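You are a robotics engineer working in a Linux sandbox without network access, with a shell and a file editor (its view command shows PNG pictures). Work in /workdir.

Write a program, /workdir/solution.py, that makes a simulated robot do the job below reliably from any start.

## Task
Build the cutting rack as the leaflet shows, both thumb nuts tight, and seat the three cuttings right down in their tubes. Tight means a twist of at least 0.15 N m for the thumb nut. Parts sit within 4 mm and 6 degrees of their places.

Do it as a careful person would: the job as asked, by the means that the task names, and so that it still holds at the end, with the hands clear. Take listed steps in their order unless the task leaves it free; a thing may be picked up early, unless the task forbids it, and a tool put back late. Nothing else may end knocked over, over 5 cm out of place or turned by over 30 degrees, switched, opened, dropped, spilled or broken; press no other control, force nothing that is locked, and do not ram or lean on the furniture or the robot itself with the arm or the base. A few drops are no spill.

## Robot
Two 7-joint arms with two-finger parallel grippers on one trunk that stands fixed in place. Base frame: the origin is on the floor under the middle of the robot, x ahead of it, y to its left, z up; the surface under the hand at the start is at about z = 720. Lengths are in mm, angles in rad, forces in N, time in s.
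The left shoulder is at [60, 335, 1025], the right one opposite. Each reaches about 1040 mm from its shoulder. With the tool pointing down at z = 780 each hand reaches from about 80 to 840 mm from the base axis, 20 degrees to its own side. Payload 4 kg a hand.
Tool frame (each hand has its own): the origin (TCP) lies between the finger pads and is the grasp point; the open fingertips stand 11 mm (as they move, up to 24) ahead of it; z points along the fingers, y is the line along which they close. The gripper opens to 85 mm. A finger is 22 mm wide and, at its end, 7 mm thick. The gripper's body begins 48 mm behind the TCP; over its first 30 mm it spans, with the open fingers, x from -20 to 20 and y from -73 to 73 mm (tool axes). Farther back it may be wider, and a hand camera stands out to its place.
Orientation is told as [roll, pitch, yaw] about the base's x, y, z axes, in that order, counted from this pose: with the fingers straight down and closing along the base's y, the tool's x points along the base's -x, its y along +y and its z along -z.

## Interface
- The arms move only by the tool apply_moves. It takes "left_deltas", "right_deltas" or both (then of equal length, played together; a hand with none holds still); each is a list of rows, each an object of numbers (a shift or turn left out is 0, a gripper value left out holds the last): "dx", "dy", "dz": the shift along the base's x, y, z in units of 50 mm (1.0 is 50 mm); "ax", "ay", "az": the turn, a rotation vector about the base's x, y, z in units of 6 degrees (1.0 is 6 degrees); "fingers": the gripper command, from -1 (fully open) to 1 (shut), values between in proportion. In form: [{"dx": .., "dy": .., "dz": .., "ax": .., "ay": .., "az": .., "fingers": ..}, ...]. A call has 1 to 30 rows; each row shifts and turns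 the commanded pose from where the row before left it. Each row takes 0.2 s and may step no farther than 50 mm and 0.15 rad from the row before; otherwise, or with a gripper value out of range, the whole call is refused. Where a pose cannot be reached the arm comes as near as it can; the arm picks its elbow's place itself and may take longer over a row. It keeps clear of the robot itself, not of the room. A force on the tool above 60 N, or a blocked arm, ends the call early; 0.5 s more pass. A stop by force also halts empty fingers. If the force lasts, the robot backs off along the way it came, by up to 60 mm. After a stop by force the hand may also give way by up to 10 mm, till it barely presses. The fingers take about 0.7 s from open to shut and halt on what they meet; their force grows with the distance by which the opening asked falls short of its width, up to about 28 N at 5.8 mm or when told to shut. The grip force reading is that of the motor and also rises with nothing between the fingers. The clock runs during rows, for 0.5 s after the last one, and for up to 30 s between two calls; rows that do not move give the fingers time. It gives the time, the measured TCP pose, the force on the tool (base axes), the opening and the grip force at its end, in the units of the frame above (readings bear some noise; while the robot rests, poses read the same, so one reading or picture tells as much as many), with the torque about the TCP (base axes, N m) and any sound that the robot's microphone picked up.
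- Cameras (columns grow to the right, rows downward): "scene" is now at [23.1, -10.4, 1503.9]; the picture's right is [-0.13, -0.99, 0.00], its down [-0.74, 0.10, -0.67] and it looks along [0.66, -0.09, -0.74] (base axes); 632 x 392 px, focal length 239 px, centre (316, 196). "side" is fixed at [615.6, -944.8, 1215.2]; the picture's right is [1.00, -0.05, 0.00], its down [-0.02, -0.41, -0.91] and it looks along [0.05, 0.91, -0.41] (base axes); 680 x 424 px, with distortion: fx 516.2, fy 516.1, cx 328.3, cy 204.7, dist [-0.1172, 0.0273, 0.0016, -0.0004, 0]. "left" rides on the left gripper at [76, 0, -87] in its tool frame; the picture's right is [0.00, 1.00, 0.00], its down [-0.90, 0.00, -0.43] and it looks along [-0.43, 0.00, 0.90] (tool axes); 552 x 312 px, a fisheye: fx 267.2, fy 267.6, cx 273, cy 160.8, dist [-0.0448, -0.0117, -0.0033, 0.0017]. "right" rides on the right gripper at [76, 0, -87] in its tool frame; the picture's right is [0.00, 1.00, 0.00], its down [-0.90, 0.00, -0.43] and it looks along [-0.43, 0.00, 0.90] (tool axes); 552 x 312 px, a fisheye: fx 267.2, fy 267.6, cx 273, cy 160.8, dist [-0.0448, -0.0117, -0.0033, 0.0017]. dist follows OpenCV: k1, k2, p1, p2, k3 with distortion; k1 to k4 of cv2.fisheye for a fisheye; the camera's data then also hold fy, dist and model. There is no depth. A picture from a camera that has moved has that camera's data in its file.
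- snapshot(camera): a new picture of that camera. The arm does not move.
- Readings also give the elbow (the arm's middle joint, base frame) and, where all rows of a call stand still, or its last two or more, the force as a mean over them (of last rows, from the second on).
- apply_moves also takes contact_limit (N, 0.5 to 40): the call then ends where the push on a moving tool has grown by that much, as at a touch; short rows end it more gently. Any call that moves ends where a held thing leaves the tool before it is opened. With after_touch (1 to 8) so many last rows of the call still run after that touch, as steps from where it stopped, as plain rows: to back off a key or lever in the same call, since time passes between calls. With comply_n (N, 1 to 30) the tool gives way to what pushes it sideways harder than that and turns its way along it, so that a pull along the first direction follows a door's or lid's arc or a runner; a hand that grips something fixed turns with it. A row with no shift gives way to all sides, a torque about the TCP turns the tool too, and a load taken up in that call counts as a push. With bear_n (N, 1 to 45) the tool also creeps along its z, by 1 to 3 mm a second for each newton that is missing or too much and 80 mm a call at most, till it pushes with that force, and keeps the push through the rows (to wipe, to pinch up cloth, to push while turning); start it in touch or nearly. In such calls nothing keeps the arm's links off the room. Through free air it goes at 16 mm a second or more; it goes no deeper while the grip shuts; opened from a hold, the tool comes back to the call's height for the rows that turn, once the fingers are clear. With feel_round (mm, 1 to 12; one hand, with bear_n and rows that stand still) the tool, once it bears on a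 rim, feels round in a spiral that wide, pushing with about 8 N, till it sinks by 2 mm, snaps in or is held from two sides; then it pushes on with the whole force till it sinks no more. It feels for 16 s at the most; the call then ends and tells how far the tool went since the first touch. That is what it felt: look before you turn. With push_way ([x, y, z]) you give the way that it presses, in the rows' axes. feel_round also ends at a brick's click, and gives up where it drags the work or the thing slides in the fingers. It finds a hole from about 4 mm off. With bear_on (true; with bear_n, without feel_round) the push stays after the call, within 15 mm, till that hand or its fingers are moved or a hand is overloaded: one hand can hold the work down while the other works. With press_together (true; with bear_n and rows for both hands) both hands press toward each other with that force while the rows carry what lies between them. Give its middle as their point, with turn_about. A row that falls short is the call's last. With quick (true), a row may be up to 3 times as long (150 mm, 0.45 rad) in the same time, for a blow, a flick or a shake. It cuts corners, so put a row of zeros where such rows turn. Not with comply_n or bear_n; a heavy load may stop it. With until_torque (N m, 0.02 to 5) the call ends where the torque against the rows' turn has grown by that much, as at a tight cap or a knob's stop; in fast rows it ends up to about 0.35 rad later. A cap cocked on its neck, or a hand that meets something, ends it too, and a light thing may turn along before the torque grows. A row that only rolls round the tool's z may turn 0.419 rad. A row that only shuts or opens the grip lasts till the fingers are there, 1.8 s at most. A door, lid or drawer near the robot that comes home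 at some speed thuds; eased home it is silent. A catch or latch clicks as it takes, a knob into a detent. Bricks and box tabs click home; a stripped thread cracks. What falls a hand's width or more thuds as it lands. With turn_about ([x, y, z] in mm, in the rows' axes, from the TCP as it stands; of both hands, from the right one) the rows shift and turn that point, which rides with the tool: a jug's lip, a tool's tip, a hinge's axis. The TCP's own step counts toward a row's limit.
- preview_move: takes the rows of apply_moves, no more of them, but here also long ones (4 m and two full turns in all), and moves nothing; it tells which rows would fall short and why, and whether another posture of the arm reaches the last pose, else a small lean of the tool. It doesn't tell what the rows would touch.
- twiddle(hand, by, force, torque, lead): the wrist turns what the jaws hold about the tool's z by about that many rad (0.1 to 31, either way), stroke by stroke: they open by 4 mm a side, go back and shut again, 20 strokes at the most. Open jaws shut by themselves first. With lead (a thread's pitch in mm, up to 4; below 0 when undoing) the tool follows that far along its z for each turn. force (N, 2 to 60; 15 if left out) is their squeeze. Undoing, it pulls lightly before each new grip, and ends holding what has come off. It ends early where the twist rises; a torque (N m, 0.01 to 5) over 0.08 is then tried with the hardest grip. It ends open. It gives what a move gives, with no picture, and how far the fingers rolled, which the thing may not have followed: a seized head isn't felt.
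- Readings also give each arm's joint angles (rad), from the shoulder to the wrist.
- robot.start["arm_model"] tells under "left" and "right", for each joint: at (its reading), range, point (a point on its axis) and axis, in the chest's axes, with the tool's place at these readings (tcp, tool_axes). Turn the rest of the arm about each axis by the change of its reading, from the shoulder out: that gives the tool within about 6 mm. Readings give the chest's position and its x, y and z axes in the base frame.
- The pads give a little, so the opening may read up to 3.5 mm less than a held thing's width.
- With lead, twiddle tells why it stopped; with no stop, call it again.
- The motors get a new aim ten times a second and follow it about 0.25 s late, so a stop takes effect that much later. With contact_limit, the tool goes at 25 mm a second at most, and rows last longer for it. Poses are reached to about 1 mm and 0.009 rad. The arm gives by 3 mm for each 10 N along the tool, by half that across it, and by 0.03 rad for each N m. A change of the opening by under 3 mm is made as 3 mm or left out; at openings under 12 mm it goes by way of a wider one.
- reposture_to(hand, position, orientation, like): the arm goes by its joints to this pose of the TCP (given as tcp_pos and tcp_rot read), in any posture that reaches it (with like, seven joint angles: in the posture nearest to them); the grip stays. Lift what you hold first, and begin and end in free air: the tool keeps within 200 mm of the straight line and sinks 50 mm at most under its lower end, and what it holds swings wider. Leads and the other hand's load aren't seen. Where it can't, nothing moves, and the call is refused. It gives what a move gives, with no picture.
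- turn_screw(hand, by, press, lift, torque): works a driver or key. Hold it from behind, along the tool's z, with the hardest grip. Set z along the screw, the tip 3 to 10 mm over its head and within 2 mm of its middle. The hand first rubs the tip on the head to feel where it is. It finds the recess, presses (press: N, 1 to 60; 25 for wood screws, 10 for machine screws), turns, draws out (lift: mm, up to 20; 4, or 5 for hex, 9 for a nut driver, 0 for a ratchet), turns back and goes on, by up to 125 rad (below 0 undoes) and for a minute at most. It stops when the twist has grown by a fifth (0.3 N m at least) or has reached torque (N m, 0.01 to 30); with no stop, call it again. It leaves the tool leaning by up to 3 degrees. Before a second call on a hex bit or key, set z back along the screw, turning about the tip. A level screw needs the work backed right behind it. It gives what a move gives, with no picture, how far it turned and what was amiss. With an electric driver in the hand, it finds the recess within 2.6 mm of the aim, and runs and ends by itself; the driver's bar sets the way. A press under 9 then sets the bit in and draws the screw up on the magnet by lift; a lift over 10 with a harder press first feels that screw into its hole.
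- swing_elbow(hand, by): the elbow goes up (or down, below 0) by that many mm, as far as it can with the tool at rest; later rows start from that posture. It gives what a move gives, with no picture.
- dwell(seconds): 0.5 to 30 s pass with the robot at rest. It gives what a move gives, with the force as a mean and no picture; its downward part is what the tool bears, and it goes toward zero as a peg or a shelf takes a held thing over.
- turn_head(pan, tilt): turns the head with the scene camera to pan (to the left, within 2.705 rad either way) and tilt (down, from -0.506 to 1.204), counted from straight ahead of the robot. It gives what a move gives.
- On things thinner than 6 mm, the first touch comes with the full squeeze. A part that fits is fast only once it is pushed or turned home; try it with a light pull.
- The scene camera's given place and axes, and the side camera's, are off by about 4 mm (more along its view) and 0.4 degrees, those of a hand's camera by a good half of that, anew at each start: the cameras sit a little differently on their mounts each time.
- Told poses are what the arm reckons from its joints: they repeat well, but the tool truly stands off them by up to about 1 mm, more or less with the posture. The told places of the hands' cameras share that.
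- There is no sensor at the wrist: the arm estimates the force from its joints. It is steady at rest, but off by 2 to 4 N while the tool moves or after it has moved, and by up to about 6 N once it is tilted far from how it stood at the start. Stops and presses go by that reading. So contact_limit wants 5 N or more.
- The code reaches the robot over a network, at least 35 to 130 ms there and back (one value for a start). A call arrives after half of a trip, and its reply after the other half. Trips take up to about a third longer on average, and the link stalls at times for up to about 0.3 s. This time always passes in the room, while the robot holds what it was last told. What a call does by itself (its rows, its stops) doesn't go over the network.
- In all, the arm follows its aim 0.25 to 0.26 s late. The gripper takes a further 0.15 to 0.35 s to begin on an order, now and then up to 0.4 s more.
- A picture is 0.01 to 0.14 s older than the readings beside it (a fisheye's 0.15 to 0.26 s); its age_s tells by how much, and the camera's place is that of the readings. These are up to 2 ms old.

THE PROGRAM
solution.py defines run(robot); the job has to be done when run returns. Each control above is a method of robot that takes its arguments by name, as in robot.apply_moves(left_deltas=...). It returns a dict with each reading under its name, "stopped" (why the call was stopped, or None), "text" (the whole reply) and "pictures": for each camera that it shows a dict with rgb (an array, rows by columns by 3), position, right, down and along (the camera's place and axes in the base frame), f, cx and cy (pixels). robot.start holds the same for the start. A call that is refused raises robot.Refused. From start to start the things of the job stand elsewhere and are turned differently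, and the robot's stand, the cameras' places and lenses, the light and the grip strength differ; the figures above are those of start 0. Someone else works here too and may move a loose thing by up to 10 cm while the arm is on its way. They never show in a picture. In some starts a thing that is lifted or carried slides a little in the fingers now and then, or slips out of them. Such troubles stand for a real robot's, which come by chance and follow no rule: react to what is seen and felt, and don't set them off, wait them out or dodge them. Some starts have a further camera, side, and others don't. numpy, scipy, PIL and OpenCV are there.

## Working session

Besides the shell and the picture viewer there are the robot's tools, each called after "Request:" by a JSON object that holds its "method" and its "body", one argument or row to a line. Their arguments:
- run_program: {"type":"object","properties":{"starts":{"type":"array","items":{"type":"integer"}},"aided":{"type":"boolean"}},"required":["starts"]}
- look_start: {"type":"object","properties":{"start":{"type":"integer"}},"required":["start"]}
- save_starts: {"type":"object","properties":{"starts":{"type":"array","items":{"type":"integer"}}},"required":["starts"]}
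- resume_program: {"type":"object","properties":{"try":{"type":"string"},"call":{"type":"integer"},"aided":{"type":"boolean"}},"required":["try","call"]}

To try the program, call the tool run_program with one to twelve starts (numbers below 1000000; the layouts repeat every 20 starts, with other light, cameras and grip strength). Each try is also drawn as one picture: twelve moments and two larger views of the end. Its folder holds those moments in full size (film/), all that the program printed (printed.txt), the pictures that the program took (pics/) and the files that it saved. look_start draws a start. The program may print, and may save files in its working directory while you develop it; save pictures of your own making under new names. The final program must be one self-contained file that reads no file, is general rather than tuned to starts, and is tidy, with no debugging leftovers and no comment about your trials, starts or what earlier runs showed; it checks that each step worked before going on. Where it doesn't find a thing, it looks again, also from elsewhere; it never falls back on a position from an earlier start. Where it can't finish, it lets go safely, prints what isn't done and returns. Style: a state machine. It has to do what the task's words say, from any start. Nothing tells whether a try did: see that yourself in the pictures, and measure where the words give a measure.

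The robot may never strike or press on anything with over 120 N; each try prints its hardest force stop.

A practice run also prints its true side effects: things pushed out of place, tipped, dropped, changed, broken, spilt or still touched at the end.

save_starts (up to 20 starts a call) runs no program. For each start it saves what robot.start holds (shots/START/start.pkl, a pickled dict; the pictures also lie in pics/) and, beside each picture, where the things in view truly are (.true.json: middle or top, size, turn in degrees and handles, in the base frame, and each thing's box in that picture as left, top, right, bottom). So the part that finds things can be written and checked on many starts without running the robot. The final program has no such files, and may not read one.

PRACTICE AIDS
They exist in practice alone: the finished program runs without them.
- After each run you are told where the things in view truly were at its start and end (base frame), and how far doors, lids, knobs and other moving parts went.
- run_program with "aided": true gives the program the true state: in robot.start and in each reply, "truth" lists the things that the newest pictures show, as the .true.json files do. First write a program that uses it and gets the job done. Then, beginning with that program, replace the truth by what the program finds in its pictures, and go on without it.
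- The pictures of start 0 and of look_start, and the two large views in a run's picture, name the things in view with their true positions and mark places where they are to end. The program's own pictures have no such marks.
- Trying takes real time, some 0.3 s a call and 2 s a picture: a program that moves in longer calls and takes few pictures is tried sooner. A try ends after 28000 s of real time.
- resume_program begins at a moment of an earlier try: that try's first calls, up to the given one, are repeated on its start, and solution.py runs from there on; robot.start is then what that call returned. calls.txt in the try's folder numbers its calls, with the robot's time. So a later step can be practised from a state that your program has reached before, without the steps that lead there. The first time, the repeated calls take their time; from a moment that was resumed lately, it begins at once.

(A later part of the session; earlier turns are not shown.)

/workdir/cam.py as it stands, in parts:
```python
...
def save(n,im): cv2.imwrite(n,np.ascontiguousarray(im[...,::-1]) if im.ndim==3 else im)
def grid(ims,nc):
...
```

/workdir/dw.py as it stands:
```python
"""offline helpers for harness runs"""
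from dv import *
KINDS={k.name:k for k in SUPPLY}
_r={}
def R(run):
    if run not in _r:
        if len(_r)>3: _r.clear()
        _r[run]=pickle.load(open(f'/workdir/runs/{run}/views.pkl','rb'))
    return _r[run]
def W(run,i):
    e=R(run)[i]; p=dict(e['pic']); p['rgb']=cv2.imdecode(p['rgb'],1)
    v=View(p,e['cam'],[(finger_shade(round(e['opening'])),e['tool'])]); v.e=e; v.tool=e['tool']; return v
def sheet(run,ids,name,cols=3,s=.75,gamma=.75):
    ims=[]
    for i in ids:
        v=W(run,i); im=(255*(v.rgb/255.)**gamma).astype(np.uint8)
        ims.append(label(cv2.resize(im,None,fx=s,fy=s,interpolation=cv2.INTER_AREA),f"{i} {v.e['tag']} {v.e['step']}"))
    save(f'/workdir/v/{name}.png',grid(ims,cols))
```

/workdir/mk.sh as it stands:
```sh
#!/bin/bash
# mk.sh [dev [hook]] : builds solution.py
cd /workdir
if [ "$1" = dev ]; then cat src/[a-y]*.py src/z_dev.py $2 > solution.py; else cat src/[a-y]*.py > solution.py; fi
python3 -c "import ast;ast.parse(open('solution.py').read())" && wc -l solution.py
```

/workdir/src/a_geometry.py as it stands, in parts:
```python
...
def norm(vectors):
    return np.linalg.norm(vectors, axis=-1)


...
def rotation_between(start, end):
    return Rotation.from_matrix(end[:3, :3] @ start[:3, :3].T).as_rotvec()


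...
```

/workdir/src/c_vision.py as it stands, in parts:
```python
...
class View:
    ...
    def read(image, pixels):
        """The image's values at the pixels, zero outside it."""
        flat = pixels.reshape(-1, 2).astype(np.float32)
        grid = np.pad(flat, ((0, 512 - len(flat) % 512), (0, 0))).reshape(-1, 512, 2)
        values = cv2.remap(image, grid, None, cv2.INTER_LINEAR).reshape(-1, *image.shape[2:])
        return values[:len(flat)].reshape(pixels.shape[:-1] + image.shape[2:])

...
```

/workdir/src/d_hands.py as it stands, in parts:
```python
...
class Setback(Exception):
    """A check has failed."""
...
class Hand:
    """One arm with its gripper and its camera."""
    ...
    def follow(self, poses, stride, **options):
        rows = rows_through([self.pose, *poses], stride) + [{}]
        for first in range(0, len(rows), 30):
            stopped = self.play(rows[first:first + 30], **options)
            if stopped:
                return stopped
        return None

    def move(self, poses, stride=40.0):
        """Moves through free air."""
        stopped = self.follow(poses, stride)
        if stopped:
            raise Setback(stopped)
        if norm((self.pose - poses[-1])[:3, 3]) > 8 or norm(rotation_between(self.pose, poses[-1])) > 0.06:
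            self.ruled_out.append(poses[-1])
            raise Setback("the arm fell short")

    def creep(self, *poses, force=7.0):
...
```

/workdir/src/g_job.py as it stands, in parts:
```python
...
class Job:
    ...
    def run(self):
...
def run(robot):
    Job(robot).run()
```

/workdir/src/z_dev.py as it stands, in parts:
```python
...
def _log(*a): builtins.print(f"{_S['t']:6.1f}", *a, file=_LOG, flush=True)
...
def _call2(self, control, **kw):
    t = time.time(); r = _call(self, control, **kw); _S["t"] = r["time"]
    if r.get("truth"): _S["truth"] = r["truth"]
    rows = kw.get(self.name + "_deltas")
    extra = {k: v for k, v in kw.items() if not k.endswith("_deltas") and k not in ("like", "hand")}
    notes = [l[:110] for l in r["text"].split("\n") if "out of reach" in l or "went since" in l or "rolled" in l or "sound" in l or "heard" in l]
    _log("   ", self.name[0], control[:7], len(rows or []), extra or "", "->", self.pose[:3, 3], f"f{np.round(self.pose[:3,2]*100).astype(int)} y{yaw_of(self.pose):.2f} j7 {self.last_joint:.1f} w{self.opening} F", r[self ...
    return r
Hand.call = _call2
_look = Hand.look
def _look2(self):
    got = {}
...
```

Request:
{"method": "run_program", "body": {
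  "starts": [0,1],
  "aided": true
}}

```text
start 0: the program ran to its end; ended at 875 s after 249 calls; force stops 0; side effects: none; picture: runs/024_start0/film.png
truly, at the start (base frame, mm): rack upright middle [703.0, 235.0, 777.0], turned -90.0 degrees; rack upright middle [703.0, 160.0, 777.0], turned -90.0 degrees; tube rail middle [848.0, -75.0, 749.0], turned -90.0 degrees; rooting tube middle [698.0, -290.0, 778.0], turned -90.0 degrees; rooting tube middle [698.0, -359.0, 778.0], turned -90.0 degrees; rooting tube middle [698.0, -428.0, 778.0], turned -90.0 degrees; ivy cutting middle [612.0, -363.0, 779.0], turned -90.0 degrees; nerve plant cutting middle [613.0, -432.0, 775.0], turned -90.0 degrees; peperomia cutting middle [615.0, -296.0, 780.0], turned -90.0 degrees; thumb nut middle [608.0, 235.0, 739.0], turned -90.0 degrees; thumb nut middle [608.0, 160.0, 739.0], turned -90.0 degrees; cutting rack base middle [718.0, -75.0, 742.0], turned -90.0 degrees; cutting rack board middle [728.0, -75.0, 749.0], turned -90.0 degrees
truly, at the end (base frame, mm): rack upright middle [717.0, 14.0, 783.0], turned -91.0 degrees; rack upright middle [717.0, -166.0, 783.0], turned -91.0 degrees; tube rail middle [717.0, -77.0, 815.0], turned -90.0 degrees; rooting tube middle [717.0, -30.0, 793.0], turned -78.0 degrees; rooting tube middle [716.0, -76.0, 793.0], turned -60.0 degrees; rooting tube middle [717.0, -122.0, 793.0], turned -58.0 degrees; ivy cutting middle [716.0, -28.0, 839.0], turned -91.0 degrees; nerve plant cutting middle [716.0, -75.0, 835.0], turned -40.0 degrees; peperomia cutting middle [720.0, -122.0, 840.0], turned -65.0 degrees; thumb nut middle [717.0, 14.0, 827.0], turned -132.0 degrees; thumb nut middle [717.0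, -166.0, 827.0], turned -117.0 degrees
left tube: the arm fell short
The rack is built, both nuts are tight and the cuttings are seated.

start 1: the program ran to its end; ended at 833 s after 256 calls; force stops 0; side effects: none; picture: runs/024_start1/film.png
truly, at the start (base frame, mm): rack upright middle [703.0, 235.0, 777.0], turned -90.0 degrees; rack upright middle [703.0, 160.0, 777.0], turned -90.0 degrees; tube rail middle [848.0, -75.0, 749.0], turned -90.0 degrees; rooting tube middle [698.0, -290.0, 778.0], turned -90.0 degrees; rooting tube middle [698.0, -359.0, 778.0], turned -90.0 degrees; rooting tube middle [698.0, -428.0, 778.0], turned -90.0 degrees; ivy cutting middle [612.0, -363.0, 779.0], turned -90.0 degrees; nerve plant cutting middle [613.0, -432.0, 775.0], turned -90.0 degrees; peperomia cutting middle [615.0, -296.0, 780.0], turned -90.0 degrees; thumb nut middle [608.0, 235.0, 739.0], turned -90.0 degrees; thumb nut middle [608.0, 160.0, 739.0], turned -90.0 degrees; cutting rack base middle [718.0, -75.0, 742.0], turned -90.0 degrees; cutting rack board middle [728.0, -75.0, 749.0], turned -90.0 degrees
truly, at the end (base frame, mm): rack upright middle [717.0, 15.0, 783.0], turned -90.0 degrees; rack upright middle [719.0, -164.0, 784.0], turned -90.0 degrees; tube rail middle [718.0, -75.0, 815.0], turned -89.0 degrees; rooting tube middle [717.0, -28.0, 793.0], turned -76.0 degrees; rooting tube middle [717.0, -75.0, 793.0], turned -60.0 degrees; rooting tube middle [718.0, -122.0, 793.0], turned -60.0 degrees; ivy cutting middle [716.0, -27.0, 839.0], turned -75.0 degrees; nerve plant cutting middle [717.0, -74.0, 835.0], turned -91.0 degrees; peperomia cutting middle [721.0, -120.0, 840.0], turned -64.0 degrees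; thumb nut middle [717.0, 15.0, 827.0], turned -96.0 degrees; thumb nut middle [719.0, -164.0, 827.0], turned -121.0 degrees
The rack is built, both nuts are tight and the cuttings are seated.
```

View /workdir/runs/024_start0/film.png

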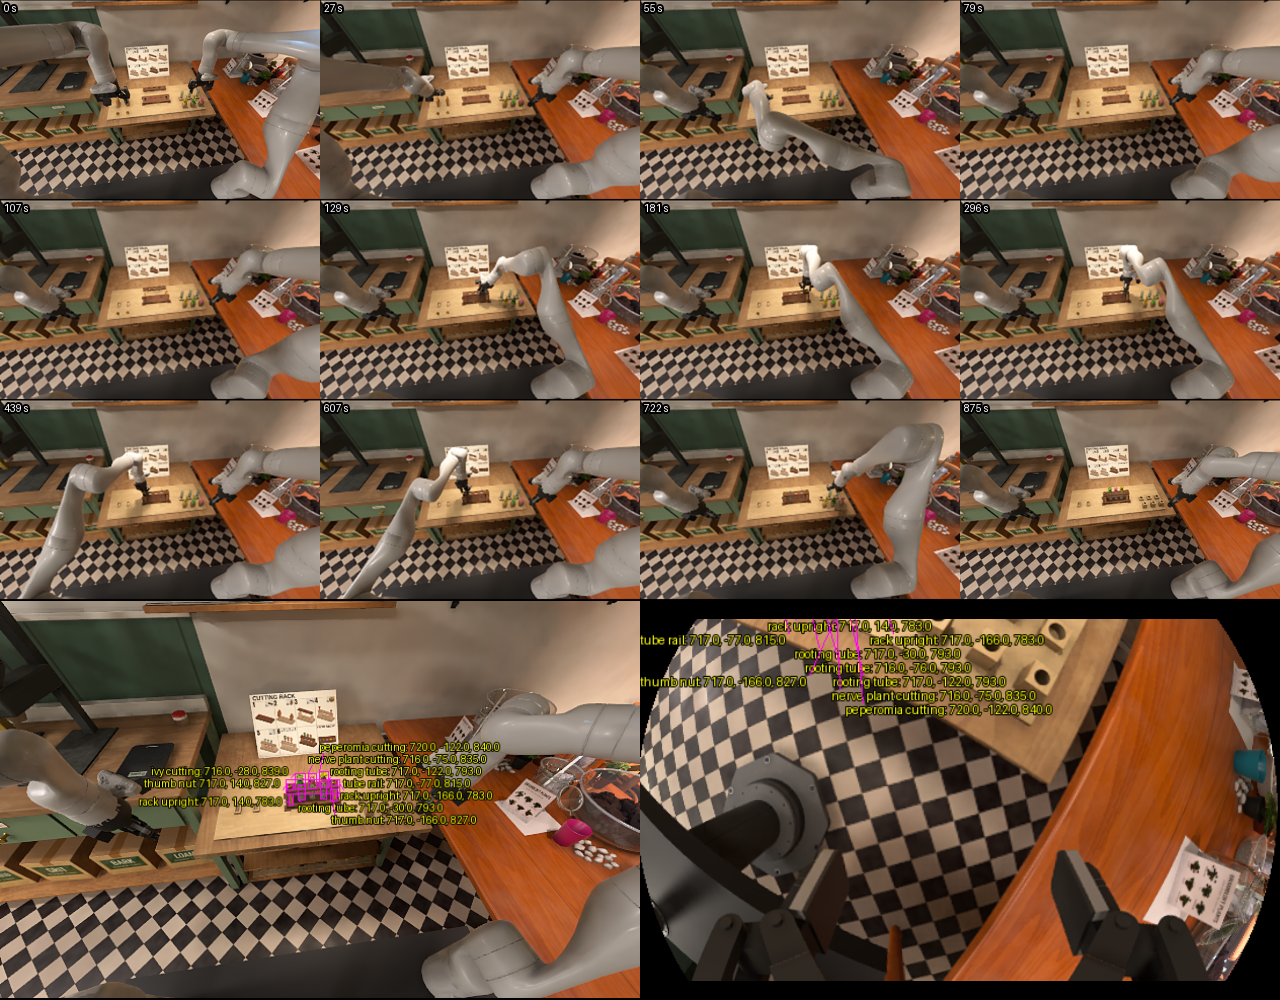

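```bash
cd /workdir && ls runs/024_start0/film; awk '/PLAN_MOVE left tube/{f=1} f' runs/024_start0/log.txt | grep -v "look" | cut -c1-190 | sed -n 1,50p
```

```text
00_0s.png
01_27s.png
02_55s.png
03_79s.png
04_107s.png
05_129s.png
06_181s.png
07_296s.png
08_439s.png
09_607s.png
10_722s.png
11_875s.png
 665.5 PLAN_MOVE left tube
 665.5       plan right 0.05 [ 691.7 -292.2  832.7] [ 47.  13. -87.] [713.3 -32.5 847.5] [ 42.  24. -88.] ruled out [0, 0]
 665.5 APPROACH left tube
 671.0     l apply_m 22  -> [430.4 380.3 999.7] f[ 30   0 -95] y2.60 j7 0.8 w44.8 F [-0.5, -0.5, -0.6] 
 672.2     r apply_m 1  -> [ 429.4 -380.7  999.1] f[ 30   0 -95] y-2.60 j7 0.8 w52.4 F [0.5, -1.4, 0.4] 
 675.9     r apply_m 15  -> [ 670.9 -298.   871.3] f[ 47  12 -87] y-2.88 j7 0.5 w52.4 F [0.8, -1.3, -0.4] 
 675.9       fit tube 0.90 [ 699.5 -290.   732.3] moved [-0.3  0.2  0.4] [ 0.1 -0.3  0. ] tilt 0.7 TRUE [698.0, -290.0, 778.0] err [ 0.9 -0.1  0.3] yaw -90.0 tilt 0
 675.9       fit tube 0.90 [ 699.4 -289.3  732.5] moved [-0.4  0.8  0.6] [ 0.5 -0.2 -0.1] tilt 0.9 TRUE [698.0, -290.0, 778.0] err [0.9 0.2 0.5] yaw -90.0 tilt 0
 675.9 PICK left tube
 677.0     r apply_m 2  -> [ 674.3 -296.6  864.5] f[ 47  12 -87] y-2.88 j7 0.5 w52.4 F [1.2, -1.2, 0.8] 
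 680.3     r apply_m 13 {'contact_limit': 7.0} -> [ 691.4 -291.2  832.7] f[ 47  12 -87] y-2.88 j7 0.5 w52.4 F [-0.2, -1.3, 0.7] 
 682.2     r apply_m 1  -> [ 691.3 -291.3  833.2] f[ 47  13 -87] y-2.87 j7 0.5 w23.2 F [0.5, -2.2, 0.1] 
 682.2 ALIGN left tube
 685.9     r apply_m 15  -> [713.  -32.7 941.9] f[ 42  24 -88] y-2.62 j7 0.2 w23.2 F [1.4, -0.5, -0.9] 
 685.9       fit tube 0.76 [718.6 -29.6 839.9] moved [-1.5 -0.7 -1.1] [-0.2  0.4  0. ] tilt 0.2 TRUE [719.0, -30.0, 887.0] err [-0.3  0.6 -1.1] yaw -76.0 tilt 1
 685.9       fit tube 0.81 [718.7 -27.4 840. ] moved [-1.3  1.5 -1. ] [1.1 0.3 0.1] tilt 1.1 TRUE [719.0, -30.0, 887.0] err [-0.3  1.7 -1. ] yaw -76.0 tilt 1
 685.9       fit rack 0.60 [718.6 -75.2 751.9] moved [-1.3 -0.4  0.4] [ 0.  -0.1  0.2] tilt 0.1 
 687.4     r apply_m 3  -> [711.9 -32.7 934.1] f[ 42  24 -88] y-2.61 j7 0.2 w23.2 F [0.2, -1.1, 0.1] 
 687.4 INSERT left tube
 690.2     r apply_m 30 {'contact_limit': 7.0} -> [713.2 -32.4 914.8] f[ 42  25 -87] y-2.61 j7 0.2 w23.2 F [0.8, -2.2, -0.4] stopped in row 11 (right hand): the force on the tool changed by 
 711.4     r apply_m 2 {'bear_n': 8, 'feel_round': 3, 'push_way': [0, 0, -1]} -> [709.4 -31.8 847.9] f[ 43  25 -87] y-2.61 j7 0.2 w23.2 F [2.5, -5.5, 8.0]  the right tool went since the firs
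 711.4       fit tube 0.83 [717.2 -28.  746.3] moved [0.4 0.2 0.3] [ 0.2 -0.2  0. ] tilt 1.2 TRUE [716.0, -29.0, 793.0] err [ 0.3  0.9 -0.6] yaw -75.0 tilt 1
 711.4       fit tube 0.83 [718.5 -26.8 746.6] moved [1.6 1.4 0.5] [ 0.9 -1.   0.1] tilt 2.1 TRUE [716.0, -29.0, 793.0] err [ 0.9  1.4 -0.4] yaw -75.0 tilt 1
 713.3     r apply_m 1  -> [709.4 -32.  847.9] f[ 43  25 -87] y-2.61 j7 0.2 w37.6 F [1.5, -0.8, 0.0] 
 714.7     r apply_m 4  -> [685.9 -38.8 878.9] f[ 42  24 -87] y-2.62 j7 0.2 w37.6 F [0.1, -1.4, -0.5] 
 714.7 PRINT left tube: the arm fell short
 714.7 PLAN_MOVE left tube
 714.7       plan right 0.04 [708.6 -32.1 846.8] [ 43.  24. -87.] [713.3 -32.5 847.5] [ 42.  24. -88.] ruled out [1, 0]
 714.7 APPROACH left tube
 716.4     r apply_m 1  -> [686.  -38.6 878.7] f[ 42  24 -87] y-2.62 j7 0.2 w52.4 F [0.1, -1.4, -0.5] 
 717.9     r apply_m 4  -> [689.4 -42.8 886.5] f[ 43  25 -87] y-2.61 j7 0.2 w52.4 F [0.4, -1.5, 0.0] 
 717.9       fit tube 0.82 [717.8 -28.6 747.5] moved [ 1.  -0.4  1.5] [0.3 0.4 0.1] tilt 0.6 TRUE [717.0, -29.0, 793.0] err [0.4 0.1 0.6] yaw -78.0 tilt 0
 717.9       fit tube 0.83 [718.  -29.1 748.3] moved [ 1.2 -0.9  2.3] [-0.   0.3  1. ] tilt 0.7 TRUE [717.0, -29.0, 793.0] err [ 0.5 -0.1  1.3] yaw -78.0 tilt 0
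 717.9 VERIFY left tube
 717.9       fit rack 0.62 [718.2 -75.7 752.3] moved [-1.7 -1.   0.8] [ 0.  -0.3  0.6] tilt 0.3 
 717.9       fit tube 0.78 [717.8 -29.6 748. ] moved [0.1 0.1 0.8] [-0.3 -0.2  0. ] tilt 0.6 TRUE [717.0, -29.0, 793.0] err [ 0.4 -0.4  1.1] yaw -78.0 tilt 0
 717.9       fit tube 0.79 [718.2 -29.9 748.3] moved [ 0.4 -0.2  1. ] [-0.5 -0.4  0.4] tilt 0.9 TRUE [717.0, -29.0, 793.0] err [ 0.6 -0.5  1.3] yaw -78.0 tilt 0
 717.9 PLAN_MOVE middle tube
 717.9       plan right 0.06 [ 691.4 -359.1  833.4] [ 48.  -1. -88.] [713.3 -78.5 847.5] [ 42.  24. -88.] ruled out [1, 0]
 717.9 APPROACH middle tube
 722.4     r apply_m 16  -> [ 670.1 -359.1  872.7] f[ 48  -2 -88] y-3.13 j7 0.2 w52.4 F [0.6, -1.0, 0.6] 
 722.4       fit tube 0.90 [ 698.8 -360.3  732.4] moved [-0.4  0.2 -0.1] [-0.  -0.2  0. ] tilt 0.9 TRUE [698.0, -359.0, 778.0] err [ 0.5 -0.6  0.4] yaw -90.0 tilt 0
 722.4       fit tube 0.91 [ 698.8 -359.7  732.3] moved [-0.3  0.8 -0.3] [ 0.3 -0.3 -0.2] tilt 0.6 TRUE [698.0, -359.0, 778.0] err [ 0.5 -0.4  0.3] yaw -90.0 tilt 0
 722.4 PICK middle tube
 723.6     r apply_m 2  -> [ 673.3 -358.   864. ] f[ 48  -1 -88] y3.14 j7 0.2 w52.4 F [-0.1, -1.3, 0.8] 
 726.8     r apply_m 13 {'contact_limit': 7.0} -> [ 690.1 -359.   832.9] f[ 48  -2 -88] y3.14 j7 0.2 w52.4 F [0.8, -0.5, 0.5] 
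 728.2     r apply_m 1  -> [ 690.2 -358.8  833.3] f[ 48  -1 -88] y-3.14 j7 0.2 w24.0 F [1.6, -1.9, 1.4] 
 728.2 ALIGN middle tube
 732.1     r apply_m 16  -> [714.  -78.9 942.3] f[ 42  24 -88] y-2.62 j7 0.2 w24.0 F [1.5, -1.5, -0.5] 
 732.1       fit tube 0.80 [723.4 -73.5 840.5] moved [ 2.3  1.3 -0.9] [ 0.8 -1.3 -0. ] tilt 1.8 TRUE [721.0, -74.0, 887.0] err [ 1.1 -0.3 -0.5] yaw -60.0 tilt 1
```

```bash
cd /workdir && cat > ins.sh <<'E'
#!/bin/bash
# ins.sh run... : insertion summary
for r in "$@"; do echo "== $r"; awk '/ INSERT /{f=1; printf "%s %s %s\n",$3,$4,$5; next} /^ *[0-9.]+ [A-Z_]+( |$)/{if($2!="PRINT")f=0} /PRINT/{print} f&&/contact_limit|bear_n/{print}' runs/$r/log.txt | sed -E "s/apply_m//; s/\{'contact_limit': ([0-9.]+)\}/L\1/; s/\{'bear_n.*\} ->/FEEL ->/; s/ f\[.*j7 [-0-9.]+//; s/stopped in row ([0-9]+) .*/STOP\1/; s/ +/ /g" | cut -c1-150; done
E
chmod +x ins.sh; ./ins.sh 024_start0 024_start1; grep -n -B1 -A3 "714\.\|713\.3" runs/024_start0/calls.txt | cut -c1-400 | head -20
```

```text
== 024_start0
right upright 
 69.3 r 11 L15.0 -> [ 713. -165.2 802. ] w14.0 F [-1.7, -0.9, 5.5] 
left upright 
 97.4 l 12 L15.0 -> [713.4 15.1 800.5] w14.0 F [-1.5, 0.7, 4.9] 
rail 
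 128.8 r 14 L15.0 -> [ 715.7 -105.7 832.1] w43.2 F [-0.6, -0.8, 3.6] 
right thumb nut
 152.8 r 9 L15.0 -> [ 716.6 -166.6 854. ] w24.0 F [-0.9, -1.3, 4.8] 
 169.6 r 2 FEEL -> [ 717. -166.1 851.7] w24.0 F [-2.6, -0.8, 8.5] the right tool went since the first touch: [0.5, 0.3, -2.3]
left thumb nut
 422.2 l 9 L15.0 -> [715.3 17.2 853.8] w23.2 F [-0.6, 0.0, 7.0] 
 439.0 l 2 FEEL -> [714.3 18.1 853.2] w23.2 F [1.3, -2.4, 6.3] the left tool went since the first touch: [-1.2, 0.9, -0.4]
left tube 
 690.2 r 30 L7.0 -> [713.2 -32.4 914.8] w23.2 F [0.8, -2.2, -0.4] STOP11
 711.4 r 2 FEEL -> [709.4 -31.8 847.9] w23.2 F [2.5, -5.5, 8.0] the right tool went since the first touch: [-3.8, 0.7, -0.2]
 714.7 PRINT left tube: the arm fell short
middle tube 
 740.2 r 30 L7.0 -> [711.4 -79. 848.7] w24.0 F [0.0, -0.7, 3.4] 
 741.0 r 1 L7.0 -> [711.4 -79. 848.7] w24.0 F [0.1, -0.7, 3.1] 
right tube 
 764.6 r 30 L7.0 -> [ 712.6 -125.2 914.9] w24.0 F [3.0, -1.6, 0.6] STOP10
 776.0 r 2 FEEL -> [ 711.4 -127.9 848.3] w24.0 F [0.4, -1.5, 0.7] STOP2
green cutting 
 801.8 r 22 L7.0 -> [701.3 -33.6 854. ] w24.8 F [0.7, -3.8, 7.4] 
pink cutting 
 831.1 r 22 L7.0 -> [701. -80.4 851.8] w24.4 F [0.5, -1.9, 2.2] STOP22
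yellow cutting 
 857.0 r 22 L7.0 -> [ 702.5 -127.5 846.2] w25.2 F [0.3, -2.4, 5.7] 
 874.4 PRINT The rack is built, both nuts are tight and the cuttings are seated.
== 024_start1
right upright 
 82.2 r 11 L15.0 -> [ 711.1 -164.5 801.2] w14.0 F [0.6, -0.8, 5.2] 
left upright 
 108.3 l 11 L15.0 -> [715.1 15. 802.2] w14.0 F [-0.9, 1.8, 3.7] 
rail 
 137.6 r 13 L15.0 -> [ 715.9 -104.2 831.5] w43.2 F [-0.4, -0.5, 3.8] 
right thumb nut
 159.8 r 8 L15.0 -> [ 718.5 -164.7 854.4] w24.0 F [0.6, -3.5, 8.2] 
 176.6 r 2 FEEL -> [ 717.9 -165.7 852.8] w24.0 F [3.2, 0.6, 7.3] the right tool went since the first touch: [-0.5, -1.1, -1.6]
left thumb nut
 425.1 l 8 L15.0 -> [717.2 15.2 854.3] w23.2 F [0.4, 1.7, 6.7] 
left tube 
 680.3 r 30 L7.0 -> [711.3 -33.1 847.8] w23.2 F [1.9, 0.3, 2.1] 
 681.0 r 1 L7.0 -> [711.2 -33.1 847.8] w23.2 F [2.3, 0.3, 2.1] 
middle tube 
 707.7 r 30 L7.0 -> [712.1 -77.1 850.5] w24.0 F [1.8, -0.4, 0.9] 
 708.6 r 2 L7.0 -> [712.5 -77. 849.4] w24.0 F [1.7, -1.0, 3.3] 
right tube 
 734.5 r 30 L7.0 -> [ 710.8 -124.3 847.3] w24.0 F [2.1, 0.5, 0.0] 
 735.4 r 2 L7.0 -> [ 711.4 -124.2 846.6] w24.0 F [1.3, 1.1, 3.3] 
green cutting 
 761.4 r 23 L7.0 -> [702.4 -36.5 853.4] w25.2 F [1.2, -0.3, 5.4] 
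pink cutting 
 786.8 r 23 L7.0 -> [700.5 -79.8 853.7] w25.2 F [0.7, 2.9, 3.5] 
yellow cutting 
 811.5 r 23 L7.0 -> [ 701.1 -125.3 850.9] w24.8 F [2.5, 1.7, 1.4] STOP22
 817.2 r 2 FEEL -> [ 701.3 -123.5 843.7] w24.8 F [2.0, 0.2, 1.3] STOP2
 833.1 PRINT The rack is built, both nuts are tight and the cuttings are seated.
150-150 711.5 s snapshot
151:151 713.3 s apply_moves
152:152 714.7 s apply_moves
153:153 714.9 s preview_move
154-154 715.0 s preview_move
155-155 716.4 s apply_moves
156-156 717.9 s apply_moves
```

```bash
cd /workdir && grep -h "bear_n" runs/024_start*/log.txt | grep stopped | cut -c150-420; tail -1 runs/024_start0/log.txt; grep -h "twiddle" runs/024_start*/log.txt | sed -E "s/twiddle.*->//; s/the twist at the wrist rose to the torque asked for/TWIST/" | cut -c1-140; awk '/ INSPECT/{f=1} f' runs/024_start0/log.txt | cut -c1-170
```

```text
.5, 0.7] stopped in row 2 (right hand): it sank and bears again, or is held from two sides; the com the right tool went since the first touch: [-1.2, -2.7, -66.5]
 1.3] stopped in row 2 (right hand): it sank and bears again, or is held from two sides; the com the right tool went since the first touch: [0.1, 1.5, -7.2]
 874.4 real 1219 cpu 24
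 215.9     r  [ 718.2 -164.6  846.4] f[   1    0 -100] y1.42 j7 -1.8 w35.6 F [1.3, -0.3, -0.8]  fingers rolled: 7.994
 260.0     r  [ 718.4 -165.   847.5] f[   0    1 -100] y2.85 j7 -0.5 w35.6 F [0.4, -0.3, -1.1]  fingers rolled: 7.994
 295.6     r  [ 718.8 -164.6  847.4] f[   0   -1 -100] y1.13 j7 -2.1 w35.6 F [-0.1, 0.1, -0.6]  fingers rolled: 7.994
 339.3     r  [ 718.2 -164.8  847. ] f[   0    1 -100] y2.54 j7 -0.8 w35.6 F [2.1, 0.8, -0.6]  fingers rolled: 7.994
 381.2     r  [ 718.2 -165.3  847.2] f[   0    0 -100] y-2.89 j7 0.0 w36.4 F [1.2, -1.2, -1.1] TWIST fingers rolled: 6.196
 395.5     r  [ 719.2 -165.2  848.1] f[   0    0 -100] y2.86 j7 -0.5 w35.6 F [0.2, -0.4, -0.9] TWIST fingers rolled: 0.401
 484.1     l  [715.   18.5 852.1] f[   2   -2 -100] y1.42 j7 1.3 w35.2 F [0.4, 0.4, -0.4]  fingers rolled: 7.994
 528.7     l  [715.6  16.7 848.7] f[   3   -2 -100] y2.84 j7 -0.1 w35.2 F [-0.2, 0.7, -0.5]  fingers rolled: 7.994
 563.8     l  [716.6  17.6 850. ] f[   2   -1 -100] y1.12 j7 1.6 w35.2 F [-1.1, 0.0, -0.5]  fingers rolled: 7.994
 607.4     l  [715.1  17.8 849.6] f[   3   -2 -100] y2.54 j7 0.2 w35.6 F [0.1, 0.7, -0.4]  fingers rolled: 7.994
 649.0     l  [717.1  16.9 848.6] f[   3   -1 -100] y-2.68 j7 -0.9 w35.6 F [-0.8, 0.3, -0.6] TWIST fingers rolled: 6.161
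 662.6     l  [718.1  16.8 848.3] f[   3   -1 -100] y3.11 j7 -0.4 w35.6 F [-0.4, -0.6, -0.4] TWIST fingers rolled: 0.384
 221.9     r  [ 718.4 -164.6  847.1] f[   1    0 -100] y1.42 j7 -1.8 w35.6 F [2.1, 0.4, -0.5]  fingers rolled: 7.994
 266.4     r  [ 717.7 -165.6  848.6] f[  -1   -1 -100] y2.84 j7 -0.5 w35.6 F [1.7, 0.2, 0.1]  fingers rolled: 7.994
 302.2     r  [ 717.5 -163.9  847.8] f[   1   -1 -100] y1.13 j7 -2.1 w35.6 F [3.3, -0.1, -2.1]  fingers rolled: 7.994
 346.5     r  [ 717.8 -164.8  849.2] f[   1    1 -100] y2.54 j7 -0.8 w35.6 F [1.5, -2.9, -1.2]  fingers rolled: 7.994
 387.6     r  [ 717.5 -164.6  849. ] f[   0    0 -100] y-2.88 j7 0.0 w36.4 F [2.3, 1.0, -0.1] TWIST fingers rolled: 6.196
 400.2     r  [ 718.1 -164.6  849.6] f[   0    0 -100] y-2.98 j7 -0.1 w35.6 F [3.4, -1.6, 0.6] TWIST fingers rolled: 0.035
 470.7     l  [716.1  17.  852. ] f[   3   -2 -100] y1.43 j7 1.3 w35.2 F [0.9, 1.5, -0.5]  fingers rolled: 7.994
 515.5     l  [716.5  15.7 849.8] f[   3   -1 -100] y2.85 j7 -0.1 w35.2 F [-0.4, 0.5, 0.5]  fingers rolled: 7.994
 550.5     l  [716.3  17.8 850.1] f[   2   -2 -100] y1.12 j7 1.6 w35.2 F [-0.3, 0.7, 1.5]  fingers rolled: 7.994
 594.6     l  [716.2  17.5 852.3] f[   3   -2 -100] y2.55 j7 0.2 w35.2 F [-0.4, 0.4, 1.2]  fingers rolled: 7.994
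 638.1     l  [716.8  15.4 849.8] f[   3   -1 -100] y0.79 j7 1.9 w35.2 F [-0.5, 0.2, -0.1] TWIST fingers rolled: 4.782
 650.4     l  [717.6  14.8 849.3] f[   3   -1 -100] y0.66 j7 2.0 w35.2 F [-0.9, 0.1, 1.3] TWIST fingers rolled: 0.017
 860.5 INSPECT 
 862.3     r apply_m 1  -> [ 658.5 -139.7  845.7] f[96 27 -8] y-2.97 j7 -0.3 w85.2 F [1.1, -2.3, 0.4] 
 864.5     r apply_m 8  -> [ 614.9 -119.5  892. ] f[ 96   0 -26] y-3.14 j7 -0.0 w85.2 F [2.0, -1.2, 1.6] 
 864.5     look 55 
 866.9     r apply_m 7  -> [630.1 -29.2 911.6] f[ 91   0 -41] y3.14 j7 0.3 w85.2 F [-0.3, -2.4, 1.8] 
 866.9     look 56 
 866.9       fit rack 0.78 [718.2 -75.8 752.6] moved [-1.7 -1.1  1.1] [-0.  -0.3  0.3] tilt 0.3 
 866.9       fit upright 0.81 [ 718.5 -165.3  752.7] moved [-0.1  0.5  0. ] [-0.2 -0.3 -0.5] tilt 0.6 TRUE [717.0, -166.0, 783.0] err [1.1 0.8 1.2] yaw -91.0 tilt 0
 866.9       fit upright 0.82 [ 718.5 -165.4  752.8] moved [-0.1  0.5  0.1] [-0.2 -0.4 -0.6] tilt 0.7 TRUE [717.0, -166.0, 783.0] err [1.1 0.7 1.3] yaw -91.0 tilt 0
 866.9       fit upright 0.84 [718.4  14.8 752.1] moved [ 0.7  0.6 -0.5] [-0.1 -0.6 -0.6] tilt 0.9 TRUE [717.0, 14.0, 783.0] err [0.9 0.8 0.6] yaw -91.0 tilt 0
 866.9       fit upright 0.86 [718.6  14.8 752. ] moved [ 0.9  0.6 -0.6] [-0.1 -0.7 -0.8] tilt 1.0 TRUE [717.0, 14.0, 783.0] err [1.1 0.9 0.5] yaw -91.0 tilt 0
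 866.9       fit rail 0.81 [718.  -77.  810.6] moved [ 0.1 -1.2 -0. ] [ 0.2 -0.4  0.3] tilt 0.7 TRUE [717.0, -77.0, 815.0] err [ 0.9 -0.   0.6] yaw -90.0 tilt 0
 866.9       fit rail 0.81 [718.  -77.  810.6] moved [ 0.2 -1.2 -0.1] [ 0.3 -0.4  0.4] tilt 0.7 TRUE [717.0, -77.0, 815.0] err [ 0.9 -0.1  0.6] yaw -90.0 tilt 0
 866.9       fit thumb nut 0.70 [ 717.7 -165.5  821. ] moved [-0.5  0.3  0.3] [-0.2 -0.1 -0. ] tilt 0.4 TRUE [717.0, -166.0, 827.0] err [0.7 0.5 1.5] yaw -117.0 tilt 0
 866.9       fit thumb nut 0.70 [ 717.7 -165.5  821.1] moved [-0.6  0.3  0.4] [-0.2 -0.1 -0. ] tilt 0.4 TRUE [717.0, -166.0, 827.0] err [0.6 0.5 1.6] yaw -117.0 tilt 0
 866.9       fit thumb nut 0.74 [717.6  14.3 820.7] moved [0.3 0.1 0.2] [ 0.1 -0.3  0. ] tilt 0.6 TRUE [717.0, 14.0, 827.0] err [0.5 0.3 1.2] yaw -132.0 tilt 0
 866.9       fit thumb nut 0.74 [717.6  14.3 820.7] moved [0.3 0.1 0.1] [ 0.1 -0.3  0. ] tilt 0.6 TRUE [717.0, 14.0, 827.0] err [0.6 0.3 1.2] yaw -132.0 tilt 0
 866.9       fit tube 0.72 [718.6 -27.4 748.2] moved [0.6 2.5 0.6] [1.7 0.2 0. ] tilt 1.7 TRUE [717.0, -30.0, 793.0] err [1.5 1.3 1.3] yaw -78.0 tilt 0
 866.9       fit tube 0.76 [712.6 -30.  748.2] moved [-5.3 -0.1  0.6] [0.  3.8 0.2] tilt 3.5 TRUE [717.0, -30.0, 793.0] err [-1.6  0.   1.2] yaw -78.0 tilt 0
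 866.9       fit tube 0.76 [716.5 -78.4 749. ] moved [-1.7 -2.6  1.4] [-1.8  1.3  0.1] tilt 2.1 TRUE [716.0, -76.0, 793.0] err [ 1.3 -1.   2.1] yaw -60.0 tilt 0
 866.9       fit tube 0.78 [715.8 -78.6 749.1] moved [-2.4 -2.8  1.5] [-1.9  1.6  0.1] tilt 2.4 TRUE [716.0, -76.0, 793.0] err [ 0.8 -1.   2.1] yaw -60.0 tilt 0
 866.9       fit tube 0.74 [ 716.4 -123.   749.7] moved [-2.1 -1.2  2. ] [-0.7  1.9 -0. ] tilt 1.8 TRUE [717.0, -122.0, 793.0] err [ 0.7 -0.5  2.7] yaw -58.0 tilt 1
 866.9       fit tube 0.72 [ 717.6 -118.4  749.8] moved [-0.8  3.5  2.1] [2.3 0.8 0.3] tilt 2.3 TRUE [717.0, -122.0, 793.0] err [1.  1.8 2.8] yaw -58.0 tilt 1
 866.9       fit green cutting 0.81 [717.6 -29.6 839.8] moved [0.1 0.2 0.2] [ 0.  -0.3  0. ] tilt 0.6 TRUE [716.0, -28.0, 839.0] err [ 1.5 -1.6  2.3] yaw -91.0 tilt 0
 866.9       fit green cutting 0.81 [717.6 -29.5 839.9] moved [0.1 0.2 0.2] [ 0.1 -0.5 -0.1] tilt 0.8 TRUE [716.0, -28.0, 839.0] err [ 1.6 -1.5  2.4] yaw -91.0 tilt 0
 866.9       fit pink cutting 0.80 [718.2 -75.4 839.8] moved [0.5 0.4 0.2] [-0.4 -0.7 -0. ] tilt 1.1 TRUE [716.0, -75.0, 835.0] err [ 2.2 -0.4  6.3] yaw -40.0 tilt 0
 866.9       fit pink cutting 0.80 [718.4 -75.5 839.8] moved [0.7 0.3 0.2] [-1.1 -1.3 -0.1] tilt 2.0 TRUE [716.0, -75.0, 835.0] err [ 2.3 -0.4  6.3] yaw -40.0 tilt 0
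 866.9       fit yellow cutting 0.80 [ 718.8 -122.5  840.2] moved [ 0.9 -0.7  0.6] [ 0.2 -0.9  0. ] tilt 1.2 TRUE [720.0, -122.0, 840.0] err [-1.2 -0.5  1.7] yaw -65.0 ti
 866.9       fit yellow cutting 0.80 [ 719.1 -122.5  840.3] moved [ 1.1 -0.7  0.6] [ 0.3 -2.2 -0.3] tilt 2.5 TRUE [720.0, -122.0, 840.0] err [-1.  -0.5  1.8] yaw -65.0 ti
 866.9 RETIRE 
 874.4     r apply_m 20  -> [ 429.  -380.1  999.3] f[ 30   0 -96] y-2.60 j7 3.1 w85.2 F [1.0, -1.5, 0.2] 
 874.4 PRINT The rack is built, both nuts are tight and the cuttings are seated.
 874.4 real 1219 cpu 24
```

```bash
cd /workdir && python3 -c "
from dw import *
r=R('024_start0'); ids=[i for i,e in enumerate(r) if e['tag']=='inspect']
r1=R('024_start1'); ids1=[i for i,e in enumerate(r1) if e['tag']=='inspect']
ims=[]
for run,I in (('024_start0',ids),('024_start1',ids1)):
    for i in I:
        v=W(run,i); ims.append((255*(v.rgb/255.)**.75).astype(np.uint8))
save('v/insp.png',grid(ims,2))
"
```

```text
(no output)
```

View /workdir/v/insp.png

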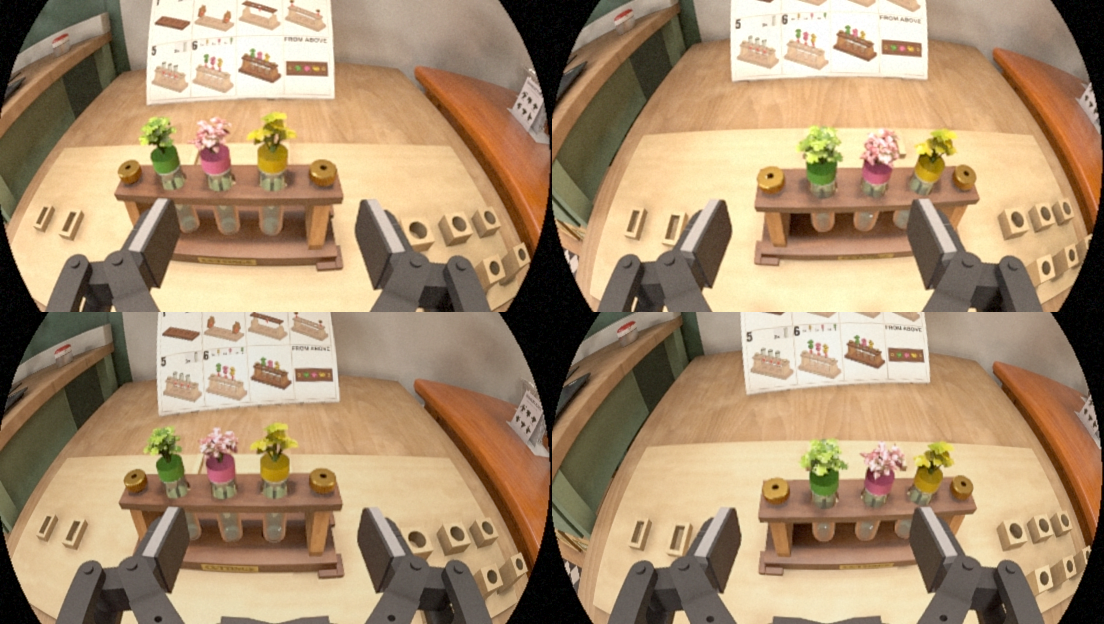

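```bash
cd /workdir && python3 - <<'E'
def sub(p,a,b,n=1):
    s=open(p).read(); assert a in s,(p,a); open(p,'w').write(s.replace(a,b,n))
H='src/d_hands.py'
sub(H,'''        """Moves through free air."""
        stopped = self.follow(poses, stride)
        if stopped:
            raise Setback(stopped)
        if norm((self.pose - poses[-1])[:3, 3]) > 8 or norm(rotation_between(self.pose, poses[-1])) > 0.06:
            self.ruled_out.append(poses[-1])
            raise Setback("the arm fell short")
''','''        """Moves through free air, with a second go at the last pose if the first one misses it."""
        for path in (poses, poses[-1:]):
            stopped = self.follow(path, stride)
            if stopped:
                raise Setback(stopped)
            miss, skew = norm((self.pose - poses[-1])[:3, 3]), norm(rotation_between(self.pose, poses[-1]))
            if miss < 6 and skew < 0.05:
                return
            if miss > 25 or skew > 0.2:
                break
        self.ruled_out.append(poses[-1])
        raise Setback("the arm fell short")
''')
D='src/z_dev.py'
sub(D,"_look = Hand.look\n",'''_follow = Hand.follow
def _follow2(self, poses, stride, **o):
    s = _follow(self, poses, stride, **o)
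    if not o and (norm((self.pose - poses[-1])[:3, 3]) > 3 or norm(rotation_between(self.pose, poses[-1])) > 0.03): _log("      MISS", (self.pose - poses[-1])[:3, 3], np.degrees(rotation_between(poses[-1], self.pose)))
    return s
Hand.follow = _follow2
_look = Hand.look
''')
sub(D,'(r["stopped"] or "")[:90]','(r["stopped"] or "")[:140]')
E
./mk.sh dev
```

```text
1514 solution.py
```

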